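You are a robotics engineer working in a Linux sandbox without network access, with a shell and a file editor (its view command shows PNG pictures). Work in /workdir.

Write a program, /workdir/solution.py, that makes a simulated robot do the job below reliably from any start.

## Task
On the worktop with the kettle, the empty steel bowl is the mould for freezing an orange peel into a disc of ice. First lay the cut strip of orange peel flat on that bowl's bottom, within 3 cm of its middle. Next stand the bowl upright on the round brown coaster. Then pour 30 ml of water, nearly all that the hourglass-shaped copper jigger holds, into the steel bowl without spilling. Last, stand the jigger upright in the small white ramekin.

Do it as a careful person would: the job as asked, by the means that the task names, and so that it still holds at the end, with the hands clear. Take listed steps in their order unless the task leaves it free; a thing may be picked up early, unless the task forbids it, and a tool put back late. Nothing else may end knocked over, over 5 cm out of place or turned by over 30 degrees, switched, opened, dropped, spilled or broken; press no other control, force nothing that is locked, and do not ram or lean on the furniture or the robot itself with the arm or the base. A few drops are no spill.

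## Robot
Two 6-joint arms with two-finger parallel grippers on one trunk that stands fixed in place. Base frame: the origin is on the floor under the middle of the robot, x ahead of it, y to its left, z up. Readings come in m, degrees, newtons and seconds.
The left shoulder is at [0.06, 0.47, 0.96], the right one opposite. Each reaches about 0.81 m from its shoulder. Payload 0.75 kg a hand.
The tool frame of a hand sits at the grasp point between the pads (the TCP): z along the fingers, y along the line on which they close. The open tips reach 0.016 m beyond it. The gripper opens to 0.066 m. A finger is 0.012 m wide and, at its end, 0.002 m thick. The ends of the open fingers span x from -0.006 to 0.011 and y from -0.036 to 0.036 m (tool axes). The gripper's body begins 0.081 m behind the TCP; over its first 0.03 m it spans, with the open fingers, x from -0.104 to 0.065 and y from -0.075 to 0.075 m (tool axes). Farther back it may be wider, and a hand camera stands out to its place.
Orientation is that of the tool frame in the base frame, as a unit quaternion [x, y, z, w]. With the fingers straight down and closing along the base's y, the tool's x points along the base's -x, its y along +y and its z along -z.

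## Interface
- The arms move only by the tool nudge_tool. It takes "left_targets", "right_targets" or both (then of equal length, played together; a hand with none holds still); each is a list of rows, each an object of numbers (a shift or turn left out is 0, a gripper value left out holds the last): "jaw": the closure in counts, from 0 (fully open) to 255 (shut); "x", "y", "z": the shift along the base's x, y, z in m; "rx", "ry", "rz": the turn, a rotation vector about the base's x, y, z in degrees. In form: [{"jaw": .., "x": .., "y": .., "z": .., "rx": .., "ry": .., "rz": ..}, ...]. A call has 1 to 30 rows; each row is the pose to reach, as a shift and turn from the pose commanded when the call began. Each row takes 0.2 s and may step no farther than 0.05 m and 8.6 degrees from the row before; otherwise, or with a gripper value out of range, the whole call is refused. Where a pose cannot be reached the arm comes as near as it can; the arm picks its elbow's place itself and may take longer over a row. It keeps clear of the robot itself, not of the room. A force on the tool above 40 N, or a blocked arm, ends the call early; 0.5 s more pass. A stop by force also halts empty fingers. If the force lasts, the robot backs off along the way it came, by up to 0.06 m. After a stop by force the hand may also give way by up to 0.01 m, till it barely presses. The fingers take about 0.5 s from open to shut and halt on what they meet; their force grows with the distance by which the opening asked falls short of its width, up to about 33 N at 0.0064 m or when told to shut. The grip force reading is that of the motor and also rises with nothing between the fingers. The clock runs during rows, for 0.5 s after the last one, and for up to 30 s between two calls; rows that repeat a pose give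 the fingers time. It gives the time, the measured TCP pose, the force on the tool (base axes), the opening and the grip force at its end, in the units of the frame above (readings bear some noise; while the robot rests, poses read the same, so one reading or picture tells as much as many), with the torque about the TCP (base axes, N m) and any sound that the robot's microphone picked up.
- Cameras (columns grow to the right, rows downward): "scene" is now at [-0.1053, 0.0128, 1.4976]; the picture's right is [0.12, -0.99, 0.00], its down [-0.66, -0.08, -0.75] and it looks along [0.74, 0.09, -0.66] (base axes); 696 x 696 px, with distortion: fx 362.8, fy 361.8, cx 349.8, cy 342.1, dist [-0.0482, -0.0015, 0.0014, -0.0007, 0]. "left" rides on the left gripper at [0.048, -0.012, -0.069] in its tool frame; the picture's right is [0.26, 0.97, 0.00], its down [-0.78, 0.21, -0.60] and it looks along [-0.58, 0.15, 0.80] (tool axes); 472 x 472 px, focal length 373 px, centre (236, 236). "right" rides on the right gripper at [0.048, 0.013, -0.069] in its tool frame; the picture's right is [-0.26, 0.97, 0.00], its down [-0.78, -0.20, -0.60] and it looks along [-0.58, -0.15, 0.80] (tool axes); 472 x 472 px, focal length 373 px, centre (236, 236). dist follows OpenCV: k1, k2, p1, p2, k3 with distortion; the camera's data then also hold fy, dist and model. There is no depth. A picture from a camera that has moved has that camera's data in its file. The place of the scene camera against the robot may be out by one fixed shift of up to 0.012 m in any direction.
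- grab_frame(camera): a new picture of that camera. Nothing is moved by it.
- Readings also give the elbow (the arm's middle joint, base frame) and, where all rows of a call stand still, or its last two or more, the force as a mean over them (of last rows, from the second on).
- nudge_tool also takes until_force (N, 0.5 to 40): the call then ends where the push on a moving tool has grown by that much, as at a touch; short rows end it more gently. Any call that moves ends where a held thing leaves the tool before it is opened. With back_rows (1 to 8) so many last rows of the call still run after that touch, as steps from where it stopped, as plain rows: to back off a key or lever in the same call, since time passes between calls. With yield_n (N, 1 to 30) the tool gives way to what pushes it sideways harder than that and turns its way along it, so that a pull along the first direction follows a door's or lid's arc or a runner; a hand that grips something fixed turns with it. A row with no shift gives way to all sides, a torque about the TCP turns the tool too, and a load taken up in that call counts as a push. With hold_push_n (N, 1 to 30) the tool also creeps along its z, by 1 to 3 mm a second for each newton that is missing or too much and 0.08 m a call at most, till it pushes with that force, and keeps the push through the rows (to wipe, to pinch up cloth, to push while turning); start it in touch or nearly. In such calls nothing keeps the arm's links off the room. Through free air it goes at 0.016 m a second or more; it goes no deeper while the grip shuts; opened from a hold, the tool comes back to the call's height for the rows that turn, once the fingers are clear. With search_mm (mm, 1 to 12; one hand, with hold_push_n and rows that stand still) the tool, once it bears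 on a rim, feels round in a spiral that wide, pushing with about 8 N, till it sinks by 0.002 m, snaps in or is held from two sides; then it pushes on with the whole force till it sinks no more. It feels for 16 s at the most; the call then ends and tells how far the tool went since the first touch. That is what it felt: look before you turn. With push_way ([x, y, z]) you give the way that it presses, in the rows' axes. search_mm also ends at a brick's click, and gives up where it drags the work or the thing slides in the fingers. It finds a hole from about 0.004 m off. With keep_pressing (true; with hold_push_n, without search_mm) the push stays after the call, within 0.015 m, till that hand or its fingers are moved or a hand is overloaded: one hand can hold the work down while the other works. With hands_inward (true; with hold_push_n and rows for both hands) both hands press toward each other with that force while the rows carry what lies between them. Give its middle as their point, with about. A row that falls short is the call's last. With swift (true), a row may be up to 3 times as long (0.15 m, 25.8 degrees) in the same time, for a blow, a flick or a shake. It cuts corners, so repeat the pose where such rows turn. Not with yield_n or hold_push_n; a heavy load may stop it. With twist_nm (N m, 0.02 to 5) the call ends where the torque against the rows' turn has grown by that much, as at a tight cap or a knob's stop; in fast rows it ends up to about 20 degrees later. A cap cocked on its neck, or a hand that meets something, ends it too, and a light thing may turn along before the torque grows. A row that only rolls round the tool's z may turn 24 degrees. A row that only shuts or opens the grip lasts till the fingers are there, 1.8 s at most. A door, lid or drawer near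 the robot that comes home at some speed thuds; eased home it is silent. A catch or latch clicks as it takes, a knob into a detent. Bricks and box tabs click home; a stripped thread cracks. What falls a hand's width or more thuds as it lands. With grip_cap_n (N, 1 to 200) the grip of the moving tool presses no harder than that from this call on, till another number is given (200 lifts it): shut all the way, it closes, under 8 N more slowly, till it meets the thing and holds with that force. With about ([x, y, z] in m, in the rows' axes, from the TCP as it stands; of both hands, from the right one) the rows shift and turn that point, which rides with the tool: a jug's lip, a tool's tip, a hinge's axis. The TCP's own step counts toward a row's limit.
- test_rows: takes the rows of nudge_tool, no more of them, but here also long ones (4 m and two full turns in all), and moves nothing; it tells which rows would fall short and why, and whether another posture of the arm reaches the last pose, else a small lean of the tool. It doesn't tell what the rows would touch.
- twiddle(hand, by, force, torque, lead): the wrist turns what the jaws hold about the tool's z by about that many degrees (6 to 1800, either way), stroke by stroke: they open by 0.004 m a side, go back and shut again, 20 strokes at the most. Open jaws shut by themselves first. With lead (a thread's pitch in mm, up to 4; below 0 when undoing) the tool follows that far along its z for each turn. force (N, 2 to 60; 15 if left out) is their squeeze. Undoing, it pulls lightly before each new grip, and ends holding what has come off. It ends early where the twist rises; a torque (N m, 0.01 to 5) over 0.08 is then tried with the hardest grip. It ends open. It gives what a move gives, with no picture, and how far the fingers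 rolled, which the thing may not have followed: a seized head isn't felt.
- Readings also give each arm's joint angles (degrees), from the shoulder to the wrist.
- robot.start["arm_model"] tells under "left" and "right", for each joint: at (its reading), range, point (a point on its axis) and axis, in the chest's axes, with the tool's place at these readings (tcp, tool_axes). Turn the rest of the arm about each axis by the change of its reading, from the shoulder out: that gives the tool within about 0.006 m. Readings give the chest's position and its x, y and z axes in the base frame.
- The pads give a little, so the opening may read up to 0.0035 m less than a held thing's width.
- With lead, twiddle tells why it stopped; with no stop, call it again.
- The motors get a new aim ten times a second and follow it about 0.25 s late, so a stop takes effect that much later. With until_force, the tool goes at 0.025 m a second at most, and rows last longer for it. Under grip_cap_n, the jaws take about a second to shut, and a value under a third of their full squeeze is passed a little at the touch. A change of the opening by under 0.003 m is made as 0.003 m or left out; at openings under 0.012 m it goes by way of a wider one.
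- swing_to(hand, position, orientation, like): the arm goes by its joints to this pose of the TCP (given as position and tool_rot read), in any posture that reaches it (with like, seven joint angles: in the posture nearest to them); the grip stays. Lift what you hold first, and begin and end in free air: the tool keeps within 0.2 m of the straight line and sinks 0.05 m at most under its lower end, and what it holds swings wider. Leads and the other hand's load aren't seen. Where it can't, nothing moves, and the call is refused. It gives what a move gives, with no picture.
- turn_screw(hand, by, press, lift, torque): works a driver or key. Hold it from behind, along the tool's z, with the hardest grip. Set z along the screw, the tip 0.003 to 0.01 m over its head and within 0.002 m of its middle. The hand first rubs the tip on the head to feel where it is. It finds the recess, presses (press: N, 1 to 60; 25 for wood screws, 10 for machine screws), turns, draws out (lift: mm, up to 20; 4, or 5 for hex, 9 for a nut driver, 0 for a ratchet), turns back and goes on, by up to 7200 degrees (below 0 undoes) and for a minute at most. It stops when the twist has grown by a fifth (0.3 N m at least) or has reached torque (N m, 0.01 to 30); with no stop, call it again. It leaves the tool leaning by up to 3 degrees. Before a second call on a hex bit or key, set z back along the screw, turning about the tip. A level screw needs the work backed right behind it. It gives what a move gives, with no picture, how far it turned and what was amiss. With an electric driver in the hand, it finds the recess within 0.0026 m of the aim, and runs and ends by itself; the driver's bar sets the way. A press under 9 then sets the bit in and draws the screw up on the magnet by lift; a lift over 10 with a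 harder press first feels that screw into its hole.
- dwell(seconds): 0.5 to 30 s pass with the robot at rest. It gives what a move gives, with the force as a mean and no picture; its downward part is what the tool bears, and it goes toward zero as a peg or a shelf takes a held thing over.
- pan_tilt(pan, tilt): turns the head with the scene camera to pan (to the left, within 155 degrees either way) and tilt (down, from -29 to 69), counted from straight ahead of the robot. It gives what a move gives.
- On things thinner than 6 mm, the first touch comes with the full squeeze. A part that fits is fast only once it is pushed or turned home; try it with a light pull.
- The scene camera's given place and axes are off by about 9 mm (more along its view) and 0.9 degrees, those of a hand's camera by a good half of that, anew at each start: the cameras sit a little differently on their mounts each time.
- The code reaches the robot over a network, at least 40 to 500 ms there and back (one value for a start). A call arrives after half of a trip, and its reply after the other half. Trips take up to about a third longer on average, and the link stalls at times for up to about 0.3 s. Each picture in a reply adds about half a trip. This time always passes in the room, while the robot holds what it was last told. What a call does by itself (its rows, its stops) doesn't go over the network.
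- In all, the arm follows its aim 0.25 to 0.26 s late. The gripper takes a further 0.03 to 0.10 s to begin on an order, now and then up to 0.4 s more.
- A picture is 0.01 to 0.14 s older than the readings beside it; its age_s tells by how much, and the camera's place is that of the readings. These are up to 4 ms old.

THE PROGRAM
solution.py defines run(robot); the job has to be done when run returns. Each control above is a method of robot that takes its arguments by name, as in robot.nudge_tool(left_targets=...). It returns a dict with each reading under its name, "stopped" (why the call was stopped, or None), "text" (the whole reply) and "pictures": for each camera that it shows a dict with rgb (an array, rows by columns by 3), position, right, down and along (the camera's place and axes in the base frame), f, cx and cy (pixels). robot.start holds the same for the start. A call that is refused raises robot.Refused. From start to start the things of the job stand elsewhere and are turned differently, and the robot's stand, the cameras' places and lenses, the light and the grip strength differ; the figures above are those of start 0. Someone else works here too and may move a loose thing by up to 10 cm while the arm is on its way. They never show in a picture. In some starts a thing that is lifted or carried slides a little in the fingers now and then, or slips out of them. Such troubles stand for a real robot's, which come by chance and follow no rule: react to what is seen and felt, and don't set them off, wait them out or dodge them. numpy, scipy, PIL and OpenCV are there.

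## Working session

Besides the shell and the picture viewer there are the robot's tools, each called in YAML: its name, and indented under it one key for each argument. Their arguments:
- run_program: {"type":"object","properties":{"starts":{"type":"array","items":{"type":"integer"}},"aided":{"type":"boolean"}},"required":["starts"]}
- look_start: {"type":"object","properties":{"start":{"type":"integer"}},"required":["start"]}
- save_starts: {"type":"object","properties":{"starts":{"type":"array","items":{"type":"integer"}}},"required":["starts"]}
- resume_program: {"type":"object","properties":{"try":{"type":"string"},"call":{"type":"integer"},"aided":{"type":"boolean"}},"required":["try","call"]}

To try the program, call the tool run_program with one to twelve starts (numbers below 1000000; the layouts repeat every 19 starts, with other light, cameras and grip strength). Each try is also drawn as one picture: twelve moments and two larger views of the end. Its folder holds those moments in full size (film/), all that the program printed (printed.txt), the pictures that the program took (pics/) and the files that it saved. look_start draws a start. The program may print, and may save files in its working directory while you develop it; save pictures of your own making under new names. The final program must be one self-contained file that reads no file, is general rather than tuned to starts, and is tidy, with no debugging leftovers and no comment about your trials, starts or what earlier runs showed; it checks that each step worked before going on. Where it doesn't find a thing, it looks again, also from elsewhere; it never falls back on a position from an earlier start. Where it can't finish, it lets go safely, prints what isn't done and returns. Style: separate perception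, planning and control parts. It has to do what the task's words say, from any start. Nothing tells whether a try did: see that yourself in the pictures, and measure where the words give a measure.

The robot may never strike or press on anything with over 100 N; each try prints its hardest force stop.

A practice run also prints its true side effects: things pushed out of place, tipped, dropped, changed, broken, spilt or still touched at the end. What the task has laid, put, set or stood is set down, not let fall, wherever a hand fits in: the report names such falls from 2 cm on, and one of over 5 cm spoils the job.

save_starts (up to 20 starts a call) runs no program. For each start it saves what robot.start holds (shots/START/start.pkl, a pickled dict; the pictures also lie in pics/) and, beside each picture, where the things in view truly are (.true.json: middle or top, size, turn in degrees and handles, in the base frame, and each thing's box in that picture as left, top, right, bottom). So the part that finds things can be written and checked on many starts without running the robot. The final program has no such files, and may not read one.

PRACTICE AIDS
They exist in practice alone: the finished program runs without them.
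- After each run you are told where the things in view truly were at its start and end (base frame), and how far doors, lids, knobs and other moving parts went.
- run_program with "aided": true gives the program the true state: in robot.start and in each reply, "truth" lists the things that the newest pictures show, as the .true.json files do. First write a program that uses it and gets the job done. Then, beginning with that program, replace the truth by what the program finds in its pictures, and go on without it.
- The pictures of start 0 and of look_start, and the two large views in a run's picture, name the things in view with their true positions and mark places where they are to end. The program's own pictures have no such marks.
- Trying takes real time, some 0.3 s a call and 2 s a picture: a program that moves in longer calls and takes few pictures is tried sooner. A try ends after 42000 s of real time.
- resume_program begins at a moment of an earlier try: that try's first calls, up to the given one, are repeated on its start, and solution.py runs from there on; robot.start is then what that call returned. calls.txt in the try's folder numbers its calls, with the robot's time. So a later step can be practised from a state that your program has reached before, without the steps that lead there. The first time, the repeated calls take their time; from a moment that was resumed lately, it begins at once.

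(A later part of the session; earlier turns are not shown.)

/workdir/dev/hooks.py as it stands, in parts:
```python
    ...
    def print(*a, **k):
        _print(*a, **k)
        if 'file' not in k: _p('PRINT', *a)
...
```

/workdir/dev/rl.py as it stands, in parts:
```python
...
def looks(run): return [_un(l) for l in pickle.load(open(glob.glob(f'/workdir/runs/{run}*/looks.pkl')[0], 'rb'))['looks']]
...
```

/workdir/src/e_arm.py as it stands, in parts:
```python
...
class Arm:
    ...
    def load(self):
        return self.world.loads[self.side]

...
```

```bash
cd /workdir; ls runs | sed 's/_.*//' | uniq -c | tr '\n' ';'; echo; ls runs/035_start6 runs/034_start31; for r in 029 030 031 032 033 034; do for d in runs/${r}_*; do echo -n "$(basename $d): "; head -c 200 $d/printed.txt | tr '\n' '|'; echo; done; done | cut -c1-200
```

```text
      1 002;      3 003;      1 004;      1 005;      4 006;      1 007;      1 008;      1 009;      1 010;      1 011;      1 012;      1 013;      1 014;      1 015;      1 016;      1 017;      1 018;      1 019;      1 020;      1 021;      1 022;      1 023;      1 024;      1 025;      3 026;      1 027;      1 028;     12 029;      2 031;     12 032;      8 033;     12 034;     12 035;     12 036;
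runs/034_start31:
calls.txt
dev.txt
film
film.png
pics
printed.txt
shots.pkl
solution.py

runs/035_start6:
calls.txt
dev.txt
film
film.png
looks.pkl
pics
printed.txt
shots.pkl
solution.py
029_start190: Trouble: the left arm was stopped: stopped in row 3 (left hand): the held thing left the tool; the commanded pose is now the measured one|Trouble: the peel does not lie in the middle of 
029_start191: water 37.10152498376863|Trouble: the jigger has not met the ramekin's floor|Done.|calls 196 time 218.5 water 37.10152498376863|
029_start193: water 37.449096714958465|Done.|calls 176 time 211.8 water 37.449096714958465|
029_start194: water 36.30729797357962|Done.|calls 170 time 204.7 water 36.30729797357962|
029_start195: water 36.99358073257444|Done.|calls 177 time 266.8 water 36.99358073257444|
029_start197: water 36.873170900274985|Done.|calls 179 time 211.1 water 36.873170900274985|
029_start198: Trouble: the left arm was stopped: stopped in row 1 (left hand): the held thing left the tool; the commanded pose is now the measured one|Trouble: the peel does not lie in the middle of 
029_start199: Trouble: the peel does not lie in the middle of the bowl|Trouble: the peel does not lie in the middle of the bowl|water 38.139404169637366|Done.|calls 206 time 225.3 water 38.13940416963
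029_start200: Trouble: the left arm was stopped: stopped in row 1 (left hand): the held thing left the tool; the commanded pose is now the measured one|Trouble: the left arm was stopped: stopped in ro
029_start201: water 36.987548999781566|Done.|calls 176 time 234.8 water 36.987548999781566|
029_start203: Trouble: the peel does not lie in the middle of the bowl|water 37.67583383920082|Done.|calls 189 time 295.2 water 37.67583383920082|
029_start204: Trouble: the left arm was stopped: stopped in row 8 (left hand): the held thing left the tool; the commanded pose is now the measured one|water 37.67583383920082|Done.|calls 200 time 272
030_*: 
031_start31: 
031_start50: 
032_start107: variant none 0 0.052 70|water 37.449096714958465|Traceback (most recent call last):|  File "<frozen runpy>", line 203, in _run_module_as_main|  File "<frozen runpy>", line 88, in _run_co
032_start126: variant up 3 0.052 70|water 36.873170900274985|Traceback (most recent call last):|  File "<frozen runpy>", line 203, in _run_module_as_main|  File "<frozen runpy>", line 88, in _run_code
032_start145: variant up 8 0.052 70|Trouble: the peel does not lie in the middle of the bowl|water 36.645620339722626|Traceback (most recent call last):|  File "<frozen runpy>", line 203, in _run_modu
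032_start164: variant up 16 0.052 70|Trouble: the peel does not lie in the middle of the bowl|water 36.873170900274985|Traceback (most recent call last):|  File "<frozen runpy>", line 203, in _run_mod
032_start183: variant up 4 0.016 0|Trouble: the peel does not lie in the middle of the bowl|water 37.44707905638318|Traceback (most recent call last):|  File "<frozen runpy>", line 203, in _run_module
032_start202: variant up 3 0.058 110|water 36.987548999781566|Traceback (most recent call last):|  File "<frozen runpy>", line 203, in _run_module_as_main|  File "<frozen runpy>", line 88, in _run_cod
032_start221: variant up 0 0.052 70|water 38.138998513629005|Traceback (most recent call last):|  File "<frozen runpy>", line 203, in _run_module_as_main|  File "<frozen runpy>", line 88, in _run_code
032_start240: variant up 6 0.045 150|Trouble: the left arm was stopped: stopped in row 1 (left hand): the held thing left the tool; the commanded pose is now the measured one|Trouble: the left arm was
032_start31: variant flip 0 0.052 70|Trouble: the peel has slipped from the fingers|Trouble: the peel has slipped from the fingers|Trouble: the peel has slipped from the fingers|Trouble: the peel has 
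032_start50: variant flip 0 0.052 70|water 36.53204576315733|Traceback (most recent call last):|  File "<frozen runpy>", line 203, in _run_module_as_main|  File "<frozen runpy>", line 88, in _run_code
032_start69: variant flip 3 0.052 70|water 36.421273957566676|Traceback (most recent call last):|  File "<frozen runpy>", line 203, in _run_module_as_main|  File "<frozen runpy>", line 88, in _run_cod
032_start88: variant flip 8 0.052 70|Trouble: the peel has slipped from the fingers|Trouble: the peel has slipped from the fingers|Trouble: the peel has slipped from the fingers|water 36.7591949162879
033_start0: ok|
033_start1: ok|
033_start2: ok|
033_start3: ok|
033_start4: ok|
033_start5: ok|
033_start6: ok|
033_start7: ok|
034_start107: variant none 0 0.052 70|water 37.449096714958465|
034_start126: variant up 3 0.052 70|water 36.30609799990094|
034_start145: variant up 8 0.052 70|Trouble: the left arm was stopped: stopped in row 6 (left hand): the held thing left the tool; the commanded pose is now the measured one|Trouble: the bowl has slip
034_start164: variant up 16 0.052 70|water 37.21590308327521|
034_start183: variant up 4 0.016 0|water 37.67583383920082|
034_start202: variant up 3 0.058 110|water 37.21952849583083|
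034_start221: variant up 0 0.052 70|water 37.907011228504324|
034_start240: variant up 6 0.045 150|water 36.645620339722626|
034_start31: variant flip 0 0.052 70|Trouble: the left arm was stopped: stopped in row 2 (left hand): the held thing left the tool; the commanded pose is now the measured one|water 37.33310307239613|
034_start50: variant flip 0 0.052 70|water 36.645620339722626|
034_start69: variant flip 3 0.052 70|water 37.331490361731426|
034_start88: variant flip 8 0.052 70|water 37.44707905638318|head: cannot open 'runs/030_*/printed.txt' for reading: No such file or directory
```

```bash
cd /workdir/dev; tail -n +22 x7.py; cat v1.py; cat v2.py; cat wet.py
```

```text
        job.rest(arm); job.find('peel'); t = _truth(job, 'peel'); _p('FLIP', k, t, _flipped(t))
        if _flipped(t): return

VAR = {364.6: ('flip', 0, .052, 70), 359.2: ('flip', 0, .052, 70), 363.1: ('flip', 3, .052, 70), 365.9: ('flip', 8, .052, 70),
       348.0: ('none', 0, .052, 70), 371.6: ('up', 3, .052, 70), 347.5: ('up', 8, .052, 70), 356.8: ('up', 16, .052, 70),
       368.4: ('up', 4, .016, 0), 398.1: ('up', 3, .058, 110), 337.5: ('up', 0, .052, 70), 336.4: ('up', 6, .045, 150)}
def run(robot):
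    global LIP_RADIUS, LIP_ASIDE
    job = _S['job'] = Job(robot)
    f = robot.start['pictures']['scene']['f']; side, secs, radius, aside = VAR[min(VAR, key=lambda k: abs(k - f))]
    print('variant', side, secs, radius, aside)
    job.attempt(job.survey)
    if side == 'flip': _flip(job)
    if side != 'none': job.attempt(job.lay_peel)
    else: job.get_bearings(job.arms['left'], 'peel', 'bowl', 'coaster')
    job.attempt(job.stand_bowl)
    arm, left = job.arms['right'], job.arms['left']
    job.attempt(lambda: job.pick_jigger(70) if not arm.load else None)
    tilt = tilt_to_keep(max(job.water - POUR - CLINGING, 0.1))
    job.eyes.look('scene', 'bowl'); b = job.world.foot('bowl'); hold = facing(arm.load.pose)
    mount = job.eyes.mounts['left']; R = pointing(-72, 76)
    left.travel(Pose(b + [0.0, 0, 0.02] - R @ mount.to_outer(unit([0, -0.25, 1]) * 0.3), R))
    LIP_RADIUS, LIP_ASIDE = radius, aside
    course, lip = pouring_course(hold, tilt, -60)
    poses = [Pose(b, about_z(43)) @ t for t in course]
    _p('lip', lip, 'tilt', tilt, 'room', joint_room(np.array([joints_for('right', p) for p in poses])))
    arm.travel(poses[0])
    job.eyes.look('scene', 'bowl'); poses = [p.shifted(job.world.foot('bowl') - b) for p in poses]
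    def go(ps, pace, stride=24): arm.follow(np.array([arm.joints] + [joints_for('right', p) for p in ps]), pace, stride)
    go(poses[:6], CALM, 6); arm.settle(poses[5], 0.003)
    shots = []
    def snap():
        r = job.link.call('grab_frame', camera='left')
        shots.append((job.link.readings['time'], r['pictures']['left']['rgb'])); T = {t['name']: t for t in r.get('truth', [])}
        _p('snap', T.get('orange peel'), T.get('tall copper jigger', {}).get('tilt'))
    snap(); job.link.picture('scene')
    if secs == 0: go(poses[6:], QUICK)
    elif secs <= 4: go(poses[6:], 0.27 / (5 * secs - 1))
    else:
        n = 2 if secs <= 8 else 4; path = np.array([joints_for('right', p) for p in poses[5:]]); rows = int(5 * secs / n)
        fine = np.column_stack([np.interp(np.linspace(0, 1, rows * n + 1)[1:], np.linspace(0, 1, len(path)), c) for c in path.T])
        for chunk in np.split(fine, n): arm._pass_through(chunk); snap()
    t0 = job.link.readings['time']; snap()
    for _ in range(2):
        if arm.load_tilt < tilt - 2: go(poses[-1:], SLOW)
    job.link.call('dwell', seconds=1.0); snap()
    go([p.shifted(UP * 0.04) for p in poses[-3:3:-1]], BRISK); snap()
    go([poses[0].shifted(UP * 0.025)], BRISK); snap()
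    go([poses[0].shifted([-0.03, -0.14, 0.05])], BRISK); snap()
    while job.link.readings['time'] < t0 + 17: job.link.call('dwell', seconds=1.5); snap()
    job.link.picture('scene')
    pickle.dump([(t - t0, im) for t, im in shots], open('shots.pkl', 'wb'))
import sys, pickle, glob, cv2, numpy as np
run, times, z = sys.argv[1], [float(t) for t in sys.argv[2].split(',')], float(sys.argv[3])
rows = []
for s in sys.argv[4:]:
    S = pickle.load(open(glob.glob(f'/workdir/runs/{run}_start{s}/shots.pkl')[0], 'rb')); v = open(f'/workdir/runs/{run}_start{s}/printed.txt').readline()[8:-1]
    ims = []
    for t in times:
        tt, im = min(S, key=lambda x: abs(x[0] - t))
        im = cv2.resize(np.ascontiguousarray(im[20:270, 115:385, ::-1]), None, fx=z, fy=z, interpolation=cv2.INTER_CUBIC)
        im = np.clip(im * 1.25, 0, 255).astype(np.uint8)
        cv2.putText(im, '%s %s t%.1f' % (s, v, tt), (3, 14), 0, 0.5, (255, 0, 0), 1); ims.append(im)
    rows.append(np.hstack(ims))
cv2.imwrite('/workdir/pics/v.png', np.vstack(rows))
import sys, pickle, glob, cv2, numpy as np, os
ims = []
for f in sorted(glob.glob(f'/workdir/runs/{sys.argv[1]}_start*'), key=lambda f: (open(f + '/printed.txt').readline(), int(f.split('start')[1]))):
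    if not os.path.exists(f + '/shots.pkl'): continue
    t, im, px, d = pickle.load(open(f + '/shots.pkl', 'rb'))[-1]; v = open(f + '/printed.txt').readline()[8:-1]
    z = 460 / (0.2 * 373 / d); M = np.array([[z, 0, 230 - z * px[0]], [0, z, 190 - z * px[1]]])
    im = cv2.warpAffine(np.ascontiguousarray(im[..., ::-1]), M, (460, 430), flags=cv2.INTER_CUBIC)
    im = np.clip(im * (170 / np.percentile(im, 80)), 0, 255).astype(np.uint8)
    cv2.putText(im, '%s %s t%.1f' % (f.split('start')[1], v, t), (3, 14), 0, 0.5, (255, 0, 0), 1); ims.append(im)
while len(ims) % 4: ims.append(ims[0] * 0)
cv2.imwrite('/workdir/pics/v.png', np.vstack([np.hstack(ims[i:i + 4]) for i in range(0, len(ims), 4)]))
import sys, cv2, glob, numpy as np
def wet(ref, img):
    a, b = (np.log(cv2.GaussianBlur(cv2.imread(f, 0).astype(np.float32), (0, 0), 0.9) + 5) for f in (ref, img))
    D = a - b; D -= np.median(D[262:425, 160:400])
    D -= cv2.medianBlur(np.clip(128 + 400 * D, 0, 255).astype(np.uint8), 41).astype(np.float32) / 400 - 128 / 400
    ok = np.zeros(D.shape, np.uint8); ok[255:428, 150:410] = 1
    ok &= cv2.erode((np.minimum(a, b) > np.log(120)).astype(np.uint8), np.ones((3, 3), np.uint8))
    cv2.ellipse(ok, (307, 346), (46, 39), 0, 0, 360, 0, -1)
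    W = np.where(ok & (D > 0.02), D, 0)
    im = np.clip(W * 2500, 0, 255).astype(np.uint8); cv2.ellipse(im, (307, 346), (46, 39), 0, 0, 360, 80, 1)
    return W.sum(), im[240:440, 150:410]
ims = []
for r in sys.argv[1:]:
    f = sorted(glob.glob(f'/workdir/runs/{r}*/pics/*_scene.png'))
    s, im = wet(f[-2], f[-1]); print(r, round(float(s), 1)); ims.append(im)
cv2.imwrite('/workdir/pics/v.png', cv2.resize(np.hstack(ims), None, fx=1.6, fy=1.6))
```

```bash
cd /workdir/dev; python3 v1.py 034 -9,0,2,6,11,17 0.95 107 183 240 164 31 88
```

```text
(no output)
```

View /workdir/pics/v.png

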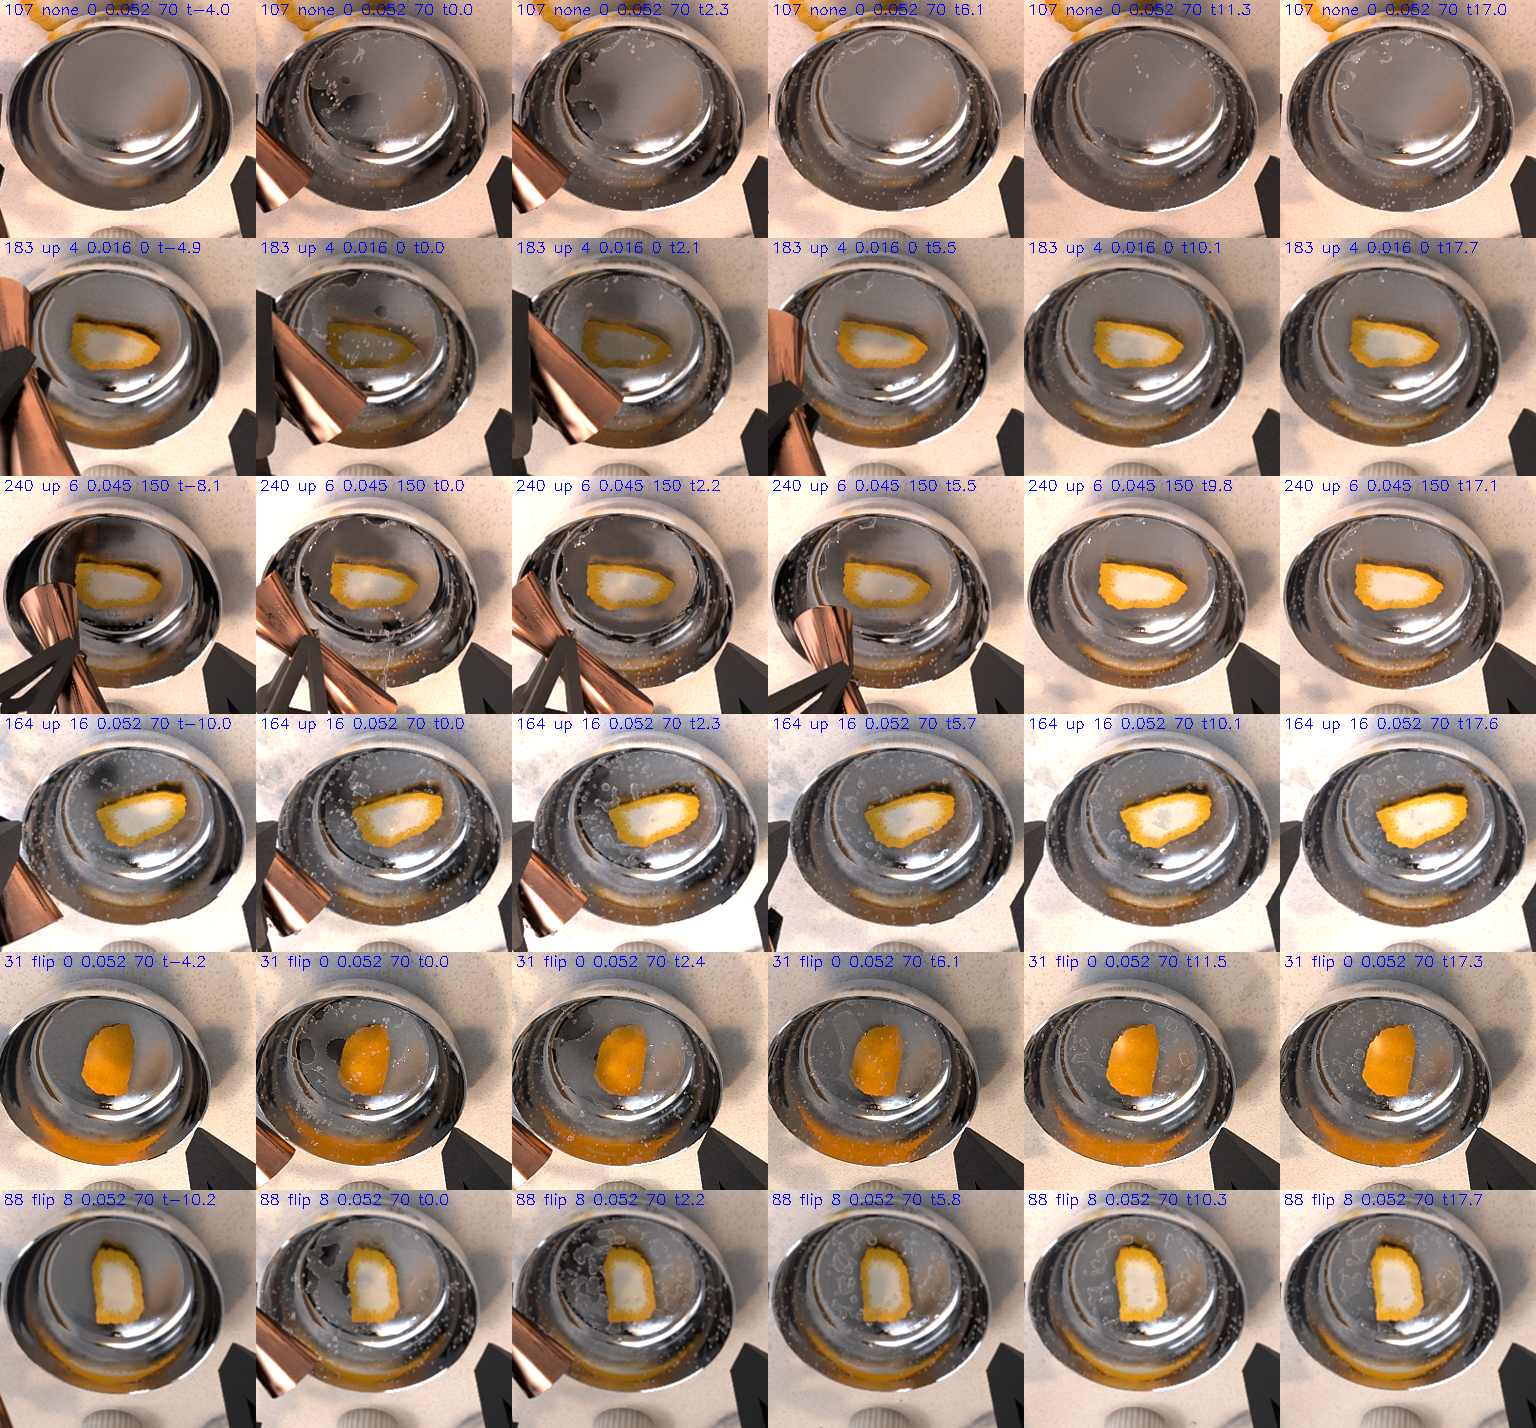

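```bash
cd /workdir/dev; cat > t12.py <<'EOF'
import pickle, glob, numpy as np
np.set_printoptions(suppress=True, precision=0, linewidth=220)
for run, tag in [('036_start383','SPRAY'),('036_start389','SPRAY'),('035_start6','SPRAY'),('035_start2','SPRAY B'),('035_start9','SPRAY B'),('036_start390',''),('036_start391',''),('036_start392',''),('036_start398',''),('036_start386',''),('035_start4',''),('035_start13','broke')]:
    L = pickle.load(open(f'../runs/{run}/looks.pkl','rb'))['looks']; print('==', run, tag); last=None
    for l in L:
        p, b, c = (l['truth'].get(k) for k in ('orange peel','steel cube bowl','coaster'))
        if p and b and p['at']==l['call'] and b['centre'][2]>0.9425 and b['centre'][2]<0.9455 and p['centre'][2]<0.926:
            s = '%s %s top %.0f bowl %s yaw %s' % ((np.array(p['centre'])-b['centre'])*1000, ((np.array(p['corners'])-b['centre'])*1000).ravel(), p['top_z']*1000, np.array(b['centre'][:2])*1000, b['yaw'])
            if s!=last: print('  %4.0f'%l['readings']['time'], s)
            last=s
EOF
python3 t12.py
```

```text
== 036_start383 SPRAY
   112 [ -3.  -4. -20.] [ 28.   0. -19.  20.  20. -16. -35.  -2. -18. -14. -28. -17.] top 929 bowl [500.  85.] yaw 10.0
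   202 [ -4.  -3. -20.] [ 24.  10. -19.  11.  26. -16. -34. -11. -18.  -7. -30. -17.] top 929 bowl [501.  84.] yaw 12.0
   210 [ -4.  -3. -20.] [ 24.   9. -19.  12.  26. -16. -35. -10. -18.  -8. -30. -17.] top 929 bowl [501.  84.] yaw 12.0
   210 [ -4.  -3. -20.] [ 24.  10. -19.  11.  27. -16. -34. -11. -18.  -6. -30. -17.] top 929 bowl [501.  84.] yaw 12.0
   217 [ -4.  -3. -20.] [ 24.   9. -19.  11.  26. -16. -35. -10. -18.  -7. -30. -17.] top 929 bowl [501.  84.] yaw 12.0
== 036_start389 SPRAY
   119 [ -4.   8. -20.] [ 26.   9. -19.  21.  30. -16. -36.  13. -18. -18. -15. -17.] top 929 bowl [506.  99.] yaw 104.0
   210 [ -4.   8. -20.] [ 26.  10. -19.  20.  30. -16. -36.  12. -18. -17. -16. -17.] top 929 bowl [506.  99.] yaw 104.0
== 035_start6 SPRAY
    97 [ -1.  -4. -20.] [ 31.   3. -16. -27.  14. -18. -24. -19. -17.  26. -18. -19.] top 929 bowl [535.  67.] yaw -124.0
   178 [ -1.  -4. -20.] [ 31.   4. -16. -27.  14. -18. -24. -20. -17.  27. -17. -19.] top 929 bowl [535.  67.] yaw -124.0
   178 [ -1.  -4. -20.] [ 31.   2. -16. -26.  15. -18. -25. -18. -17.  26. -19. -19.] top 929 bowl [535.  67.] yaw -124.0
   195 [ -1.  -5. -20.] [ 31.   3. -16. -27.  15. -18. -24. -19. -17.  26. -18. -19.] top 929 bowl [535.  67.] yaw -124.0
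   197 [ -1.  -5. -20.] [ 31.   3. -16. -27.  14. -18. -24. -19. -17.  26. -18. -19.] top 929 bowl [535.  67.] yaw -124.0
== 035_start2 SPRAY B
   127 [  9.   9. -20.] [ 37.  -9. -16.   5.  40. -18. -17.  15. -17.  19. -20. -19.] top 929 bowl [459. -18.] yaw -112.0
   230 [  9.   8. -20.] [ 36. -10. -16.   5.  40. -18. -17.  15. -17.  18. -21. -19.] top 929 bowl [459. -18.] yaw -112.0
   248 [  9.   8. -20.] [ 36. -10. -16.   6.  40. -18. -17.  16. -17.  18. -21. -19.] top 929 bowl [459. -18.] yaw -112.0
   250 [  9.   8. -20.] [ 36. -10. -16.   5.  40. -18. -17.  15. -17.  18. -21. -19.] top 929 bowl [459. -18.] yaw -112.0
== 035_start9 SPRAY B
   122 [  9.   8. -20.] [ 37.  20. -19.  25.  37. -16. -23.   2. -18.   4. -19. -17.] top 929 bowl [509.  96.] yaw 128.0
   205 [  9.   8. -20.] [ 37.  20. -19.  25.  37. -16. -23.   2. -18.   4. -18. -17.] top 929 bowl [509.  96.] yaw 127.0
   205 [  9.   8. -20.] [ 37.  20. -19.  24.  37. -16. -22.   2. -18.   4. -19. -17.] top 929 bowl [509.  96.] yaw 127.0
   220 [  9.   8. -20.] [ 37.  19. -19.  25.  37. -16. -23.   2. -18.   4. -18. -17.] top 929 bowl [509.  96.] yaw 127.0
   222 [  9.   8. -20.] [ 37.  20. -19.  25.  37. -16. -22.   2. -18.   4. -18. -17.] top 929 bowl [509.  96.] yaw 127.0
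   227 [  9.   8. -20.] [ 37.  19. -19.  25.  37. -16. -23.   2. -18.   4. -18. -17.] top 929 bowl [509.  96.] yaw 127.0
== 036_start390 
    96 [ -2.   3. -20.] [ 28.  -3. -19.  28.  18. -16. -31.  16. -18. -21. -16. -17.] top 929 bowl [484.  98.] yaw 50.0
   164 [ -2.   4. -20.] [ 28.  -3. -19.  27.  18. -16. -32.  16. -18. -21. -16. -17.] top 929 bowl [484.  98.] yaw 51.0
   164 [ -2.   4. -20.] [ 27.  -3. -19.  27.  18. -16. -32.  16. -18. -21. -16. -17.] top 929 bowl [484.  98.] yaw 51.0
   187 [ -2.   4. -20.] [ 28.  -2. -19.  27.  19. -16. -32.  15. -18. -21. -16. -17.] top 929 bowl [484.  98.] yaw 51.0
== 036_start391 
    97 [ -1.  -1. -20.] [ 24.  17. -19.   8.  31. -16. -30. -14. -18.   1. -28. -17.] top 929 bowl [541.  65.] yaw -49.0
   169 [  0.  -1. -20.] [ 24.  17. -19.   8.  31. -16. -29. -14. -18.   2. -28. -17.] top 929 bowl [534.  70.] yaw -48.0
   183 [  0.  -1. -20.] [ 24.  18. -19.   8.  31. -16. -29. -15. -18.   2. -28. -17.] top 929 bowl [534.  70.] yaw -48.0
   183 [  0.  -1. -20.] [ 24.  17. -19.   8.  31. -16. -29. -14. -18.   2. -28. -17.] top 929 bowl [534.  70.] yaw -48.0
   191 [  0.  -1. -20.] [ 24.  18. -19.   8.  31. -16. -29. -15. -18.   2. -28. -17.] top 929 bowl [534.  70.] yaw -48.0
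   191 [  0.  -1. -20.] [ 24.  17. -19.   8.  31. -16. -29. -14. -18.   2. -28. -17.] top 929 bowl [534.  70.] yaw -48.0
== 036_start392 
    97 [  0.   3. -20.] [ 30.   6. -19.  23.  26. -16. -32.   5. -18. -23. -19. -17.] top 929 bowl [450.  87.] yaw 95.0
   174 [  0.   3. -20.] [ 30.   6. -19.  23.  26. -16. -32.   5. -18. -12. -22. -17.] top 929 bowl [450.  87.] yaw 95.0
== 036_start398 
   120 [ -2.   1. -20.] [ 28.   2. -19.  23.  22. -16. -34.   6. -18. -16. -22. -17.] top 929 bowl [462.  66.] yaw 6.0
   193 [ -3.   1. -20.] [ 28.   2. -19.  22.  22. -16. -34.   6. -18. -16. -23. -17.] top 929 bowl [461.  67.] yaw 6.0
   207 [ -3.   1. -20.] [ 28.   1. -19.  23.  21. -16. -34.   7. -18. -17. -22. -17.] top 929 bowl [461.  67.] yaw 6.0
   207 [ -3.   1. -20.] [ 28.   3. -19.  21.  23. -16. -34.   5. -18. -15. -23. -17.] top 929 bowl [461.  67.] yaw 6.0
   216 [ -3.   1. -20.] [ 28.   2. -19.  22.  22. -16. -34.   6. -18. -16. -23. -17.] top 929 bowl [461.  67.] yaw 6.0
== 036_start386 
   110 [  2.  -5. -19.] [ 30. -14. -17.  32.   7. -17. -26.  11. -20. -20. -21. -15.] top 930 bowl [530. 123.] yaw -104.0
   132 [  6.  -6. -18.] [ 39.  -1. -18. -18.  15. -17. -17. -18. -11.  32. -21. -18.] top 933 bowl [542. 122.] yaw -99.0
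   144 [  6.  -3. -19.] [ 24.  23. -20.  -9.  19. -19.  -7. -31. -15.  14. -34. -12.] top 933 bowl [542. 122.] yaw -99.0
   186 [  6.  -3. -20.] [ 16. -34. -16.  23.  24. -18. -10.  19. -17.  -5. -31. -19.] top 929 bowl [549.  71.] yaw -110.0
   288 [  6.  -3. -20.] [ 16. -34. -16.  22.  25. -18. -11.  19. -17.  -5. -31. -20.] top 929 bowl [549.  71.] yaw -110.0
== 035_start4 
    92 [  0.   5. -20.] [ 14. -25. -16.  13.  34. -18. -19.  24. -17.  -7. -25. -19.] top 929 bowl [466.  13.] yaw 166.0
   154 [  0.   5. -20.] [ 14. -25. -16.  13.  34. -18. -19.  24. -17.  -7. -25. -19.] top 929 bowl [462.  16.] yaw 166.0
   154 [  0.   5. -20.] [ 15. -25. -16.  13.  34. -18. -19.  24. -17.  -7. -25. -19.] top 929 bowl [462.  16.] yaw 166.0
   174 [  0.   5. -20.] [ 14. -25. -16.  13.  34. -18. -19.  24. -17.  -7. -25. -20.] top 929 bowl [462.  16.] yaw 166.0
   190 [  0.   5. -20.] [ 15. -25. -16.  12.  34. -18. -20.  23. -17.  -6. -25. -19.] top 929 bowl [462.  16.] yaw 166.0
   195 [  0.   5. -20.] [ 16. -24. -16.  12.  34. -18. -20.  23. -17.  -6. -25. -19.] top 929 bowl [462.  16.] yaw 166.0
== 035_start13 broke
   132 [  2.   1. -20.] [ 24. -15. -17.   4.  31. -19. -17.  28. -16.  -6. -30. -18.] top 929 bowl [430.   5.] yaw 141.0
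   141 [  2.   1. -20.] [ 24. -14. -17.   3.  31. -19. -18.  27. -16.  -5. -30. -18.] top 929 bowl [430.   5.] yaw 141.0
   147 [  2.   1. -20.] [ 24. -15. -17.   3.  31. -19. -17.  28. -16.  -6. -30. -18.] top 929 bowl [430.   5.] yaw 141.0
   147 [  2.   1. -20.] [ 24. -14. -17.   3.  31. -19. -18.  27. -16.  -5. -30. -18.] top 929 bowl [430.   5.] yaw 141.0
   147 [  2.   1. -20.] [ 24. -15. -17.   3.  31. -19. -18.  28. -16.  -6. -30. -18.] top 929 bowl [430.   5.] yaw 141.0
   238 [  2.   1. -20.] [ 24. -15. -17.   4.  31. -19. -17.  28. -16.  -6. -30. -18.] top 929 bowl [430.   5.] yaw 141.0
   238 [  2.   1. -20.] [ 24. -14. -17.   2.  31. -19. -18.  27. -16.  -5. -30. -18.] top 929 bowl [430.   5.] yaw 141.0
   258 [  2.   1. -20.] [ 24. -14. -17.   3.  31. -19. -18.  27. -16.  -6. -30. -18.] top 929 bowl [430.   5.] yaw 141.0
```

```bash
cd /workdir/dev; cat > t13.py <<'EOF'
import pickle, glob, numpy as np
np.set_printoptions(suppress=True, precision=0, linewidth=220)
for run in ('036_start2','036_start8','036_start387'):
    L = pickle.load(open(f'../runs/{run}/looks.pkl','rb'))['looks']; print('==', run); last=None; n=0
    for l in L:
        p = l['truth'].get('orange peel')
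        if p and p['at']==l['call']:
            s = '%s %s top %.0f' % (np.array(p['centre'])*1000, ((np.array(p['corners'])-p['centre'])*1000).ravel(), p['top_z']*1000); n+=1
            if s!=last: print('  %4.0f'%l['readings']['time'], n, s)
            last=s
    print(n)
EOF
python3 t13.py | head -90; for s in 183 240 164 31 88; do echo == $s; grep snap ../runs/034_start$s/dev.txt | sed "s/.*'corners'//" | cut -c1-110; done | head -80
```

```text
== 036_start2
     1 1 [380.  30. 914.] [ 30.   0.   1.  25.  21.   4. -32.   5.   2. -14. -24.   3.] top 919
20
== 036_start8
     1 1 [330. 130. 914.] [ 30.   0.   1.  25.  21.   4. -32.   5.   2. -14. -24.   3.] top 919
19
== 036_start387
     1 1 [330.  80. 914.] [ 30.   0.   1.  25.  21.   4. -32.   5.   2. -14. -24.   3.] top 919
    66 11 [354. 216. 990.] [ 30.   7.  -1.  20.  26.  -1. -32.  -3.   2. -19. -25.   1.] top 999
    71 13 [357. 215. 926.] [ 30.   8.  -1.  20.  27.   0. -31.  -3.   2. -19. -24.   2.] top 936
    80 14 [357. 215. 918.] [ 30.   5.   1.  21.  24.   4. -32.   1.   2. -11. -25.   3.] top 923
   105 20 [353. 213. 947.] [ 30.   4.   0.  23.  24.   4. -32.   3.   2. -12. -24.   3.] top 952
   110 21 [468.  -6. 940.] [ 30.  -2.   0.  26.  19.   4. -31.   7.   3. -16. -23.   2.] top 945
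   129 22 [470.  -6. 924.] [ 30.  -2.   1.  26.  19.   4. -31.   7.   2. -16. -23.   3.] top 929
   189 35 [464.   0. 935.] [ 29.   2.   8.  22.  22.  10. -32.   3.  -6. -13. -25.  -1.] top 947
   189 36 [463.   0. 935.] [ 30.   2.   8.  22.  22.  10. -31.   3.  -6. -12. -25.  -1.] top 947
   193 37 [402. -10. 923.] [ 32.   0.   7. -22.  24.  -1. -26.  -9.  -1.  23. -19.   2.] top 931
   201 39 [392.  -8. 922.] [ 32.   3.   7. -23.  22.   0. -25. -12.   0.  25. -17.   3.] top 930
   201 40 [392.  -8. 922.] [ 32.   4.   7. -24.  21.   0. -25. -12.   0.  25. -16.   3.] top 930
   225 41 [390.  -8. 922.] [ 32.   5.   6. -24.  21.  -1. -24. -13.   0.  26. -15.   3.] top 930
   230 42 [390.  -8. 922.] [ 32.   4.   6. -24.  21.  -1. -24. -12.   0.  26. -16.   3.] top 930
   236 43 [390.  -8. 922.] [ 32.   5.   6. -24.  21.  -1. -24. -13.   0.  26. -15.   3.] top 930
   241 44 [390.  -8. 922.] [ 32.   4.   6. -24.  21.  -1. -24. -12.   0.  26. -16.   3.] top 930
   241 45 [390.  -8. 922.] [ 32.   5.   6. -24.  21.  -1. -30.  -5.   1.  26. -15.   3.] top 930
   252 47 [390.  -8. 922.] [ 32.   5.   6. -24.  21.  -1. -24. -13.   0.  26. -15.   3.] top 930
   254 48 [390.  -8. 922.] [ 32.   4.   6. -24.  21.  -1. -24. -12.   0.  26. -16.   3.] top 930
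   264 49 [387.  -3. 939.] [ 33.   3.   4. -23.  22.   3. -24. -12.   1.  26. -16.  -1.] top 945
   267 50 [469.  -8. 951.] [ 28. -12.   1.  31.   9.   5. -27.  17.   1. -23. -16.   1.] top 957
   281 51 [465. -10. 924.] [ 28. -12.   1.  32.   9.   4. -26.  17.   2. -22. -16.   3.] top 929
   292 53 [465. -10. 924.] [ 32.   8.   4. -26.  18.   2. -22. -16.   3.  28. -12.   1.] top 929
   292 54 [465. -10. 924.] [ 32.   8.   4. -26.  17.   2. -30.  -7.   3.  28. -12.   1.] top 929
   295 55 [465. -10. 924.] [ 28. -12.   1.  32.   8.   4. -26.  17.   2. -22. -16.   3.] top 929
   299 56 [465. -10. 924.] [ 32.   8.   4. -26.  18.   2. -22. -16.   3.  28. -13.   1.] top 929
   302 57 [465. -10. 924.] [ 28. -12.   1.  32.   9.   4. -26.  17.   2. -22. -16.   3.] top 929
132
== 183
: [[0.485, 0.087, 0.925], [0.478, 0.107, 0.928], [0.423, 0.087, 0.926], [0.442, 0.06, 0.927]], 'top_z': 0.929}
: [[0.485, 0.087, 0.925], [0.478, 0.107, 0.928], [0.423, 0.087, 0.926], [0.442, 0.06, 0.927]], 'top_z': 0.929}
: [[0.485, 0.086, 0.925], [0.479, 0.106, 0.928], [0.423, 0.088, 0.926], [0.441, 0.06, 0.927]], 'top_z': 0.929}
: [[0.485, 0.086, 0.925], [0.479, 0.106, 0.928], [0.423, 0.088, 0.926], [0.442, 0.06, 0.927]], 'top_z': 0.929}
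: [[0.485, 0.087, 0.925], [0.478, 0.107, 0.928], [0.423, 0.087, 0.926], [0.442, 0.06, 0.927]], 'top_z': 0.929}
: [[0.485, 0.087, 0.925], [0.478, 0.107, 0.928], [0.423, 0.087, 0.926], [0.442, 0.06, 0.927]], 'top_z': 0.929}
: [[0.485, 0.086, 0.925], [0.479, 0.106, 0.928], [0.423, 0.088, 0.926], [0.441, 0.06, 0.927]], 'top_z': 0.929}
: [[0.485, 0.087, 0.925], [0.478, 0.107, 0.928], [0.423, 0.087, 0.926], [0.442, 0.06, 0.927]], 'top_z': 0.929}
: [[0.485, 0.087, 0.925], [0.478, 0.107, 0.928], [0.423, 0.087, 0.926], [0.442, 0.06, 0.927]], 'top_z': 0.929}
== 240
: [[0.485, 0.09, 0.925], [0.477, 0.11, 0.928], [0.423, 0.088, 0.926], [0.443, 0.062, 0.927]], 'top_z': 0.929} 
: [[0.485, 0.09, 0.925], [0.478, 0.11, 0.928], [0.423, 0.089, 0.926], [0.443, 0.062, 0.927]], 'top_z': 0.929} 
: [[0.485, 0.09, 0.925], [0.478, 0.11, 0.928], [0.423, 0.088, 0.926], [0.443, 0.062, 0.927]], 'top_z': 0.929} 
: [[0.485, 0.09, 0.925], [0.478, 0.11, 0.928], [0.423, 0.088, 0.926], [0.443, 0.062, 0.927]], 'top_z': 0.929} 
: [[0.485, 0.091, 0.925], [0.477, 0.111, 0.928], [0.423, 0.087, 0.926], [0.444, 0.062, 0.927]], 'top_z': 0.929
: [[0.485, 0.09, 0.925], [0.478, 0.11, 0.928], [0.423, 0.089, 0.926], [0.443, 0.062, 0.927]], 'top_z': 0.929} 
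: [[0.485, 0.09, 0.925], [0.478, 0.11, 0.928], [0.423, 0.089, 0.926], [0.443, 0.062, 0.927]], 'top_z': 0.929} 
: [[0.485, 0.09, 0.925], [0.478, 0.11, 0.928], [0.423, 0.089, 0.926], [0.443, 0.062, 0.927]], 'top_z': 0.929} 
: [[0.485, 0.09, 0.925], [0.477, 0.11, 0.928], [0.423, 0.088, 0.926], [0.443, 0.062, 0.927]], 'top_z': 0.929} 
: [[0.485, 0.091, 0.925], [0.477, 0.111, 0.928], [0.423, 0.088, 0.926], [0.444, 0.062, 0.927]], 'top_z': 0.929
: [[0.485, 0.091, 0.925], [0.477, 0.11, 0.928], [0.423, 0.088, 0.926], [0.444, 0.062, 0.927]], 'top_z': 0.929}
== 164
: [[0.478, 0.111, 0.925], [0.462, 0.125, 0.928], [0.423, 0.081, 0.926], [0.453, 0.067, 0.927]], 'top_z': 0.929
: [[0.478, 0.111, 0.925], [0.462, 0.125, 0.928], [0.423, 0.081, 0.926], [0.453, 0.067, 0.927]], 'top_z': 0.929
: [[0.478, 0.111, 0.925], [0.462, 0.125, 0.928], [0.423, 0.081, 0.926], [0.453, 0.067, 0.927]], 'top_z': 0.929
: [[0.478, 0.111, 0.925], [0.462, 0.125, 0.928], [0.423, 0.081, 0.926], [0.453, 0.067, 0.927]], 'top_z': 0.929
: [[0.478, 0.111, 0.925], [0.462, 0.125, 0.928], [0.423, 0.081, 0.926], [0.453, 0.067, 0.927]], 'top_z': 0.929
: [[0.477, 0.111, 0.925], [0.461, 0.125, 0.928], [0.423, 0.08, 0.926], [0.454, 0.067, 0.927]], 'top_z': 0.929}
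: [[0.478, 0.11, 0.925], [0.463, 0.125, 0.928], [0.423, 0.082, 0.926], [0.453, 0.066, 0.927]], 'top_z': 0.929}
: [[0.477, 0.111, 0.925], [0.461, 0.125, 0.928], [0.423, 0.08, 0.926], [0.454, 0.067, 0.927]], 'top_z': 0.929}
: [[0.478, 0.11, 0.925], [0.463, 0.125, 0.928], [0.423, 0.081, 0.926], [0.453, 0.067, 0.927]], 'top_z': 0.929}
: [[0.478, 0.111, 0.925], [0.462, 0.125, 0.928], [0.423, 0.081, 0.926], [0.453, 0.067, 0.927]], 'top_z': 0.929
: [[0.478, 0.11, 0.925], [0.462, 0.125, 0.928], [0.423, 0.081, 0.926], [0.453, 0.066, 0.927]], 'top_z': 0.929}
: [[0.478, 0.11, 0.925], [0.462, 0.125, 0.928], [0.423, 0.081, 0.926], [0.453, 0.067, 0.927]], 'top_z': 0.929}
: [[0.478, 0.111, 0.925], [0.462, 0.125, 0.928], [0.423, 0.081, 0.926], [0.453, 0.067, 0.927]], 'top_z': 0.929
== 31
: [[0.478, 0.07, 0.922], [0.448, 0.12, 0.922], [0.43, 0.108, 0.924], [0.446, 0.06, 0.922]], 'top_z': 0.928} 30
: [[0.478, 0.07, 0.922], [0.448, 0.12, 0.922], [0.43, 0.108, 0.924], [0.446, 0.06, 0.922]], 'top_z': 0.928} 72
: [[0.478, 0.07, 0.922], [0.448, 0.12, 0.922], [0.43, 0.108, 0.924], [0.446, 0.06, 0.922]], 'top_z': 0.928} 72
: [[0.478, 0.07, 0.922], [0.448, 0.12, 0.922], [0.43, 0.108, 0.924], [0.446, 0.06, 0.922]], 'top_z': 0.928} 24
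: [[0.478, 0.07, 0.922], [0.448, 0.12, 0.922], [0.43, 0.108, 0.924], [0.446, 0.06, 0.922]], 'top_z': 0.928} 3
: [[0.478, 0.07, 0.922], [0.448, 0.12, 0.922], [0.43, 0.108, 0.924], [0.446, 0.06, 0.922]], 'top_z': 0.928} 3
: [[0.478, 0.07, 0.922], [0.448, 0.12, 0.922], [0.43, 0.108, 0.924], [0.446, 0.06, 0.922]], 'top_z': 0.928} 3
: [[0.478, 0.07, 0.922], [0.448, 0.12, 0.922], [0.43, 0.108, 0.924], [0.446, 0.06, 0.922]], 'top_z': 0.928} 3
== 88
: [[0.478, 0.068, 0.927], [0.446, 0.117, 0.925], [0.427, 0.106, 0.928], [0.457, 0.056, 0.926]], 'top_z': 0.929
: [[0.48, 0.08, 0.927], [0.446, 0.117, 0.925], [0.427, 0.106, 0.928], [0.457, 0.056, 0.926]], 'top_z': 0.929} 
: [[0.48, 0.079, 0.927], [0.446, 0.117, 0.925], [0.427, 0.107, 0.928], [0.456, 0.055, 0.926]], 'top_z': 0.929}
: [[0.48, 0.08, 0.927], [0.446, 0.117, 0.925], [0.427, 0.106, 0.928], [0.457, 0.056, 0.926]], 'top_z': 0.929} 
: [[0.48, 0.08, 0.927], [0.446, 0.117, 0.925], [0.427, 0.106, 0.928], [0.457, 0.056, 0.926]], 'top_z': 0.929} 
: [[0.48, 0.079, 0.927], [0.447, 0.117, 0.925], [0.428, 0.107, 0.928], [0.456, 0.055, 0.926]], 'top_z': 0.929}
: [[0.48, 0.079, 0.927], [0.446, 0.117, 0.925], [0.428, 0.107, 0.928], [0.456, 0.055, 0.926]], 'top_z': 0.929}
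: [[0.48, 0.08, 0.927], [0.446, 0.117, 0.925], [0.427, 0.106, 0.928], [0.457, 0.056, 0.926]], 'top_z': 0.929} 
: [[0.48, 0.08, 0.927], [0.446, 0.117, 0.925], [0.427, 0.106, 0.928], [0.457, 0.056, 0.926]], 'top_z': 0.929} 
: [[0.48, 0.079, 0.927], [0.446, 0.117, 0.925], [0.428, 0.107, 0.928], [0.456, 0.055, 0.926]], 'top_z': 0.929}
: [[0.48, 0.08, 0.927], [0.445, 0.117, 0.925], [0.427, 0.106, 0.928], [0.457, 0.056, 0.926]], 'top_z': 0.929} 
```

```bash
cd /workdir/dev; cat seed.py mkseed.py px.sh par.py; grep -n "pour_water\|travel\|look" ../runs/036_start383/dev.txt | sed -n '/pour_water/,$p' | tail -32 | head -22 | cut -c1-170; grep -n "pour_water\|travel\|look" ../runs/036_start389/dev.txt | sed -n '/pour_water/,$p' | tail -18 | head -12 | cut -c1-170
```

```text
import pickle
def _un(v):
    if isinstance(v, tuple) and v and isinstance(v[0], str) and v[0] == 'Pose': return Pose(v[1], v[2])
    if isinstance(v, tuple) and v and isinstance(v[0], str) and v[0] == 'Load': return Load(v[1], _un(v[2]))
    if isinstance(v, dict): return {k: _un(x) for k, x in v.items()}
    return v
import sys, pickle, base64, zlib
run, call = sys.argv[1], int(sys.argv[2])
D = pickle.load(open(f'/workdir/runs/{run}/looks.pkl', 'rb'))
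l = [l for l in D['looks'] if l['call'] >= call][0]
aims = {}
for m in D['moves']:
    if m[0] <= call: aims[m[1]] = (m[2], m[3])
S = dict(world=l['world'], mounts=l['mounts'], checks=l['checks'], aims=aims)
print(open('/workdir/dev/seed.py').read())
print("import base64, zlib\n_SEED = _un(pickle.loads(zlib.decompress(base64.b64decode(%r))))" % base64.b64encode(zlib.compress(pickle.dumps(S))))
print('''
def seeded(robot):
    job = Job(robot)
    job.world.__dict__.update(_SEED['world']); job.eyes.mounts = _SEED['mounts']; job.eyes.finger_checks = _SEED['checks']
    for side, (aim, lead) in _SEED['aims'].items(): job.arms[side].aim, job.arms[side].lead = aim, lead
    return job
''')
#!/bin/bash
cd /workdir; echo "WAY, BACK, SIDE, PACE, BACKPACE = $1" > dev/par.py; echo "$2" >> dev/par.py
cat src/[a-f]_*.py dev/hooks.py dev/s143.py dev/par.py dev/x4.py > solution.py
WAY, BACK, SIDE, PACE, BACKPACE = -60, 0.04, 0.035, 0.022, 0

74:[102 126s] >> pour_water
77:[103 126s] look scene ('bowl',) p(11 4) b(8 4) j(8 3) r(7 1) | j:0.55/0.93/1.00 b:0.54/0.93/0.89 r:0.44/0.84/1.00
80:[104 126s] look scene ('jigger',) p(11 4) b(8 4) j(8 3) r(7 1) | j:0.56/0.93/1.00 b:0.53/0.93/0.89 r:0.44/0.84/1.00
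81:[105 130s]    travel left [0.28  0.498 1.16 ] err (1 1 1) q [  8. -24.  94.  -0. 108.   8.]
83:[108 135s]    travel right [ 0.282 -0.203  1.134] err (-2 1 -4) q [ 52. -19. 101.  -3.  71.   7.]
84:[109 135s] look right ('jigger', 'ramekin') b(9 5) j(8 4) r(8 3) | d(2 -1 1)(0.4 -0.7 0.1) je(-0.2 -0.5 -0.1 3.2 -2.4 -0.2) | j:0.49/0.87/1.00 r:0.38/0.75/0.87 b:0.44/
86:[112 140s]    travel right [ 0.368 -0.012  1.069] err (0 -2 -2) q [56. 36. 36. -0. 97.  0.]
87:[113 140s] look right ('jigger',) b(10 7) j(9 5) | d(3 1 -2)(0.3 -0.3 0.0) je(-0.4 -0.2 -0.1 3.2 -2.8 -0.4) | j:0.34/0.62/1.00 b:0.57/0.93/0.68
90:[116 145s]    travel right [ 0.358 -0.024  1.072] err (1 0 0) q [56. 23. 58. -1. 79.  1.]
91:[117 145s] look right ('jigger',) b(10 6) j(9 5) | d(0 0 1)(0.0 -0.1 -0.0) je(-0.3 -0.2 -0.2 3.1 -2.7 -0.4) | j:0.46/0.82/0.95 b:0.59/0.97/0.64
96:[121 154s]    travel right [ 0.336 -0.02   0.999] err (-1 -0 -0) q [ 71.  12. 110. -89.  34. 109.]
97:[122 154s] look scene ('jigger',) p(12 7) b(10 6) j(9 5) r(9 4) | j:0.51/0.91/0.87 b:0.54/0.92/0.89 r:0.40/0.82/0.70
98:[123 154s] look right ('jigger',) b(10 7) j(9 6) | d(-2 0 -2)(-0.5 -0.0 0.8) je(-0.3 -0.3 0.2 2.9 -3.1 -0.8) | j:0.48/0.91/0.75 b:0.25/0.75/0.62
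101:[127 159s] look right ('jigger',) b(10 7) j(9 6) | d(2 -1 1)(-0.1 -0.2 -0.4) je(-0.4 -0.3 0.1 2.9 -2.6 -0.7) | j:0.51/0.92/0.73 b:0.11/0.77/0.47
103:[130 162s] look right ('jigger',) j(9 5) | d(0 0 0)(0.3 0.2 -0.2) je(-0.4 -0.3 -0.1 3.1 -2.7 -0.5) | j:0.50/0.91/0.50 b:- c:-
108:[143 176s] look right () b(10 7) | d(-1 1 -2)(0.1 0.4 0.3) je(-0.3 -0.1 0.0 3.2 -3.1 -0.4) | held tilt 2.1 true 1 err (7 6 -2) | b:0.29/0.98/0.33
109:[147 183s]    travel right [0.478 0.11  1.019] err (2 0 5) q [ 58.  41.  57. -39.  22.  43.]
110:[148 183s] look scene ('bowl',) b(10 7) | held tilt 0.5 true 3 err (7 7 -1) | b:0.44/0.98/0.26
111:[149 183s] look right ('bowl',)  | d(-1 0 -1)(0.1 0.3 -0.0) je(-0.2 -0.2 0.0 3.3 -2.8 -0.3) | held tilt 1.2 true 3 err (7 7 -3) | bW:0.22/0.80/0.17
113:[152 187s] look right ('bowl',)  | d(0 0 1)(0.3 0.1 -0.1) je(-0.2 -0.2 -0.0 3.2 -2.9 -0.2) | held tilt 25.5 true 24 err (6 7 -4) | bW:0.14/0.34/0.18
114:[153 187s] look scene ('bowl',)  | held tilt 25.5 true 24 err (6 7 -4) | bW:-
120:[158 202s] look scene ('ramekin',) p(12 8) b(9 8) r(9 4) | held tilt 0.5 true 3 err (9 6 1) | b:0.53/0.89/1.00 r:0.25/0.77/0.30
88:[108 148s]    travel left [ 0.326 -0.011  1.062] err (-0 1 -3) q [-61.  24.  59.   0.  75.  -1.]
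89:[109 148s] look left ('jigger',) j(-2 -8) r(-4 -9) | d(0 -1 -1)(-0.0 -0.0 -0.1) je(0.1 -0.4 0.1 -2.1 -0.9 2.6) | j:0.51/0.88/1.00 r:0.45/0.87/0.39
92:[111 151s]    travel left [ 0.321 -0.004  1.072] err (0 -1 -3) q [-61.  24.  57.   0.  79.  -0.]
93:[112 151s] look left ('jigger',) j(-2 -8) r(-4 -9) | d(0 -0 -1)(-0.0 0.0 -0.0) je(0.1 -0.4 0.1 -2.1 -0.9 2.6) | j:0.55/0.88/1.00 r:0.41/0.80/0.48
98:[116 159s]    travel left [ 0.302 -0.009  1.006] err (-0 0 0) q [-74.  12. 103.  70.  34. -89.]
99:[117 159s] look scene ('jigger',) b(1 -6) j(-2 -8) r(-4 -9) | j:0.56/0.96/0.78 r:0.43/0.84/0.90 b:0.50/0.90/0.78
100:[118 159s] look left ('jigger',) j(-2 -8) | d(-1 -2 -1)(0.1 0.0 -0.5) je(0.1 -0.3 0.0 -1.8 -1.1 2.8) | j:0.50/0.86/0.84 r:0.05/0.30/0.35
103:[122 164s] look left ('jigger',) j(-2 -7) | d(0 -0 -0)(0.0 0.0 0.0) je(0.1 -0.2 -0.1 -1.8 -1.1 2.8) | j:0.45/0.83/0.81
105:[125 168s] look left ('jigger',) j(-2 -7) | d(0 -1 -0)(-0.0 -0.0 -0.1) je(0.2 -0.1 -0.2 -1.8 -1.1 2.8) | j:0.45/0.80/0.56
110:[134 180s] look left ()  | d(1 -0 2)(0.5 -0.8 -0.3) je(0.2 -0.2 -0.3 -1.2 -0.6 3.2) | held tilt 2.8 true 0 err (-2 -6 1) | 
111:[138 187s]    travel left [0.478 0.079 1.011] err (-0 2 -1) q [-51.  16.  99.  75.  25. -88.]
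112:[139 187s] look scene ('bowl',) b(1 -5) r(-3 -8) | held tilt 0.1 true 3 err (-0 -4 4) | r:0.43/0.83/1.00 b:0.44/0.94/0.33
```

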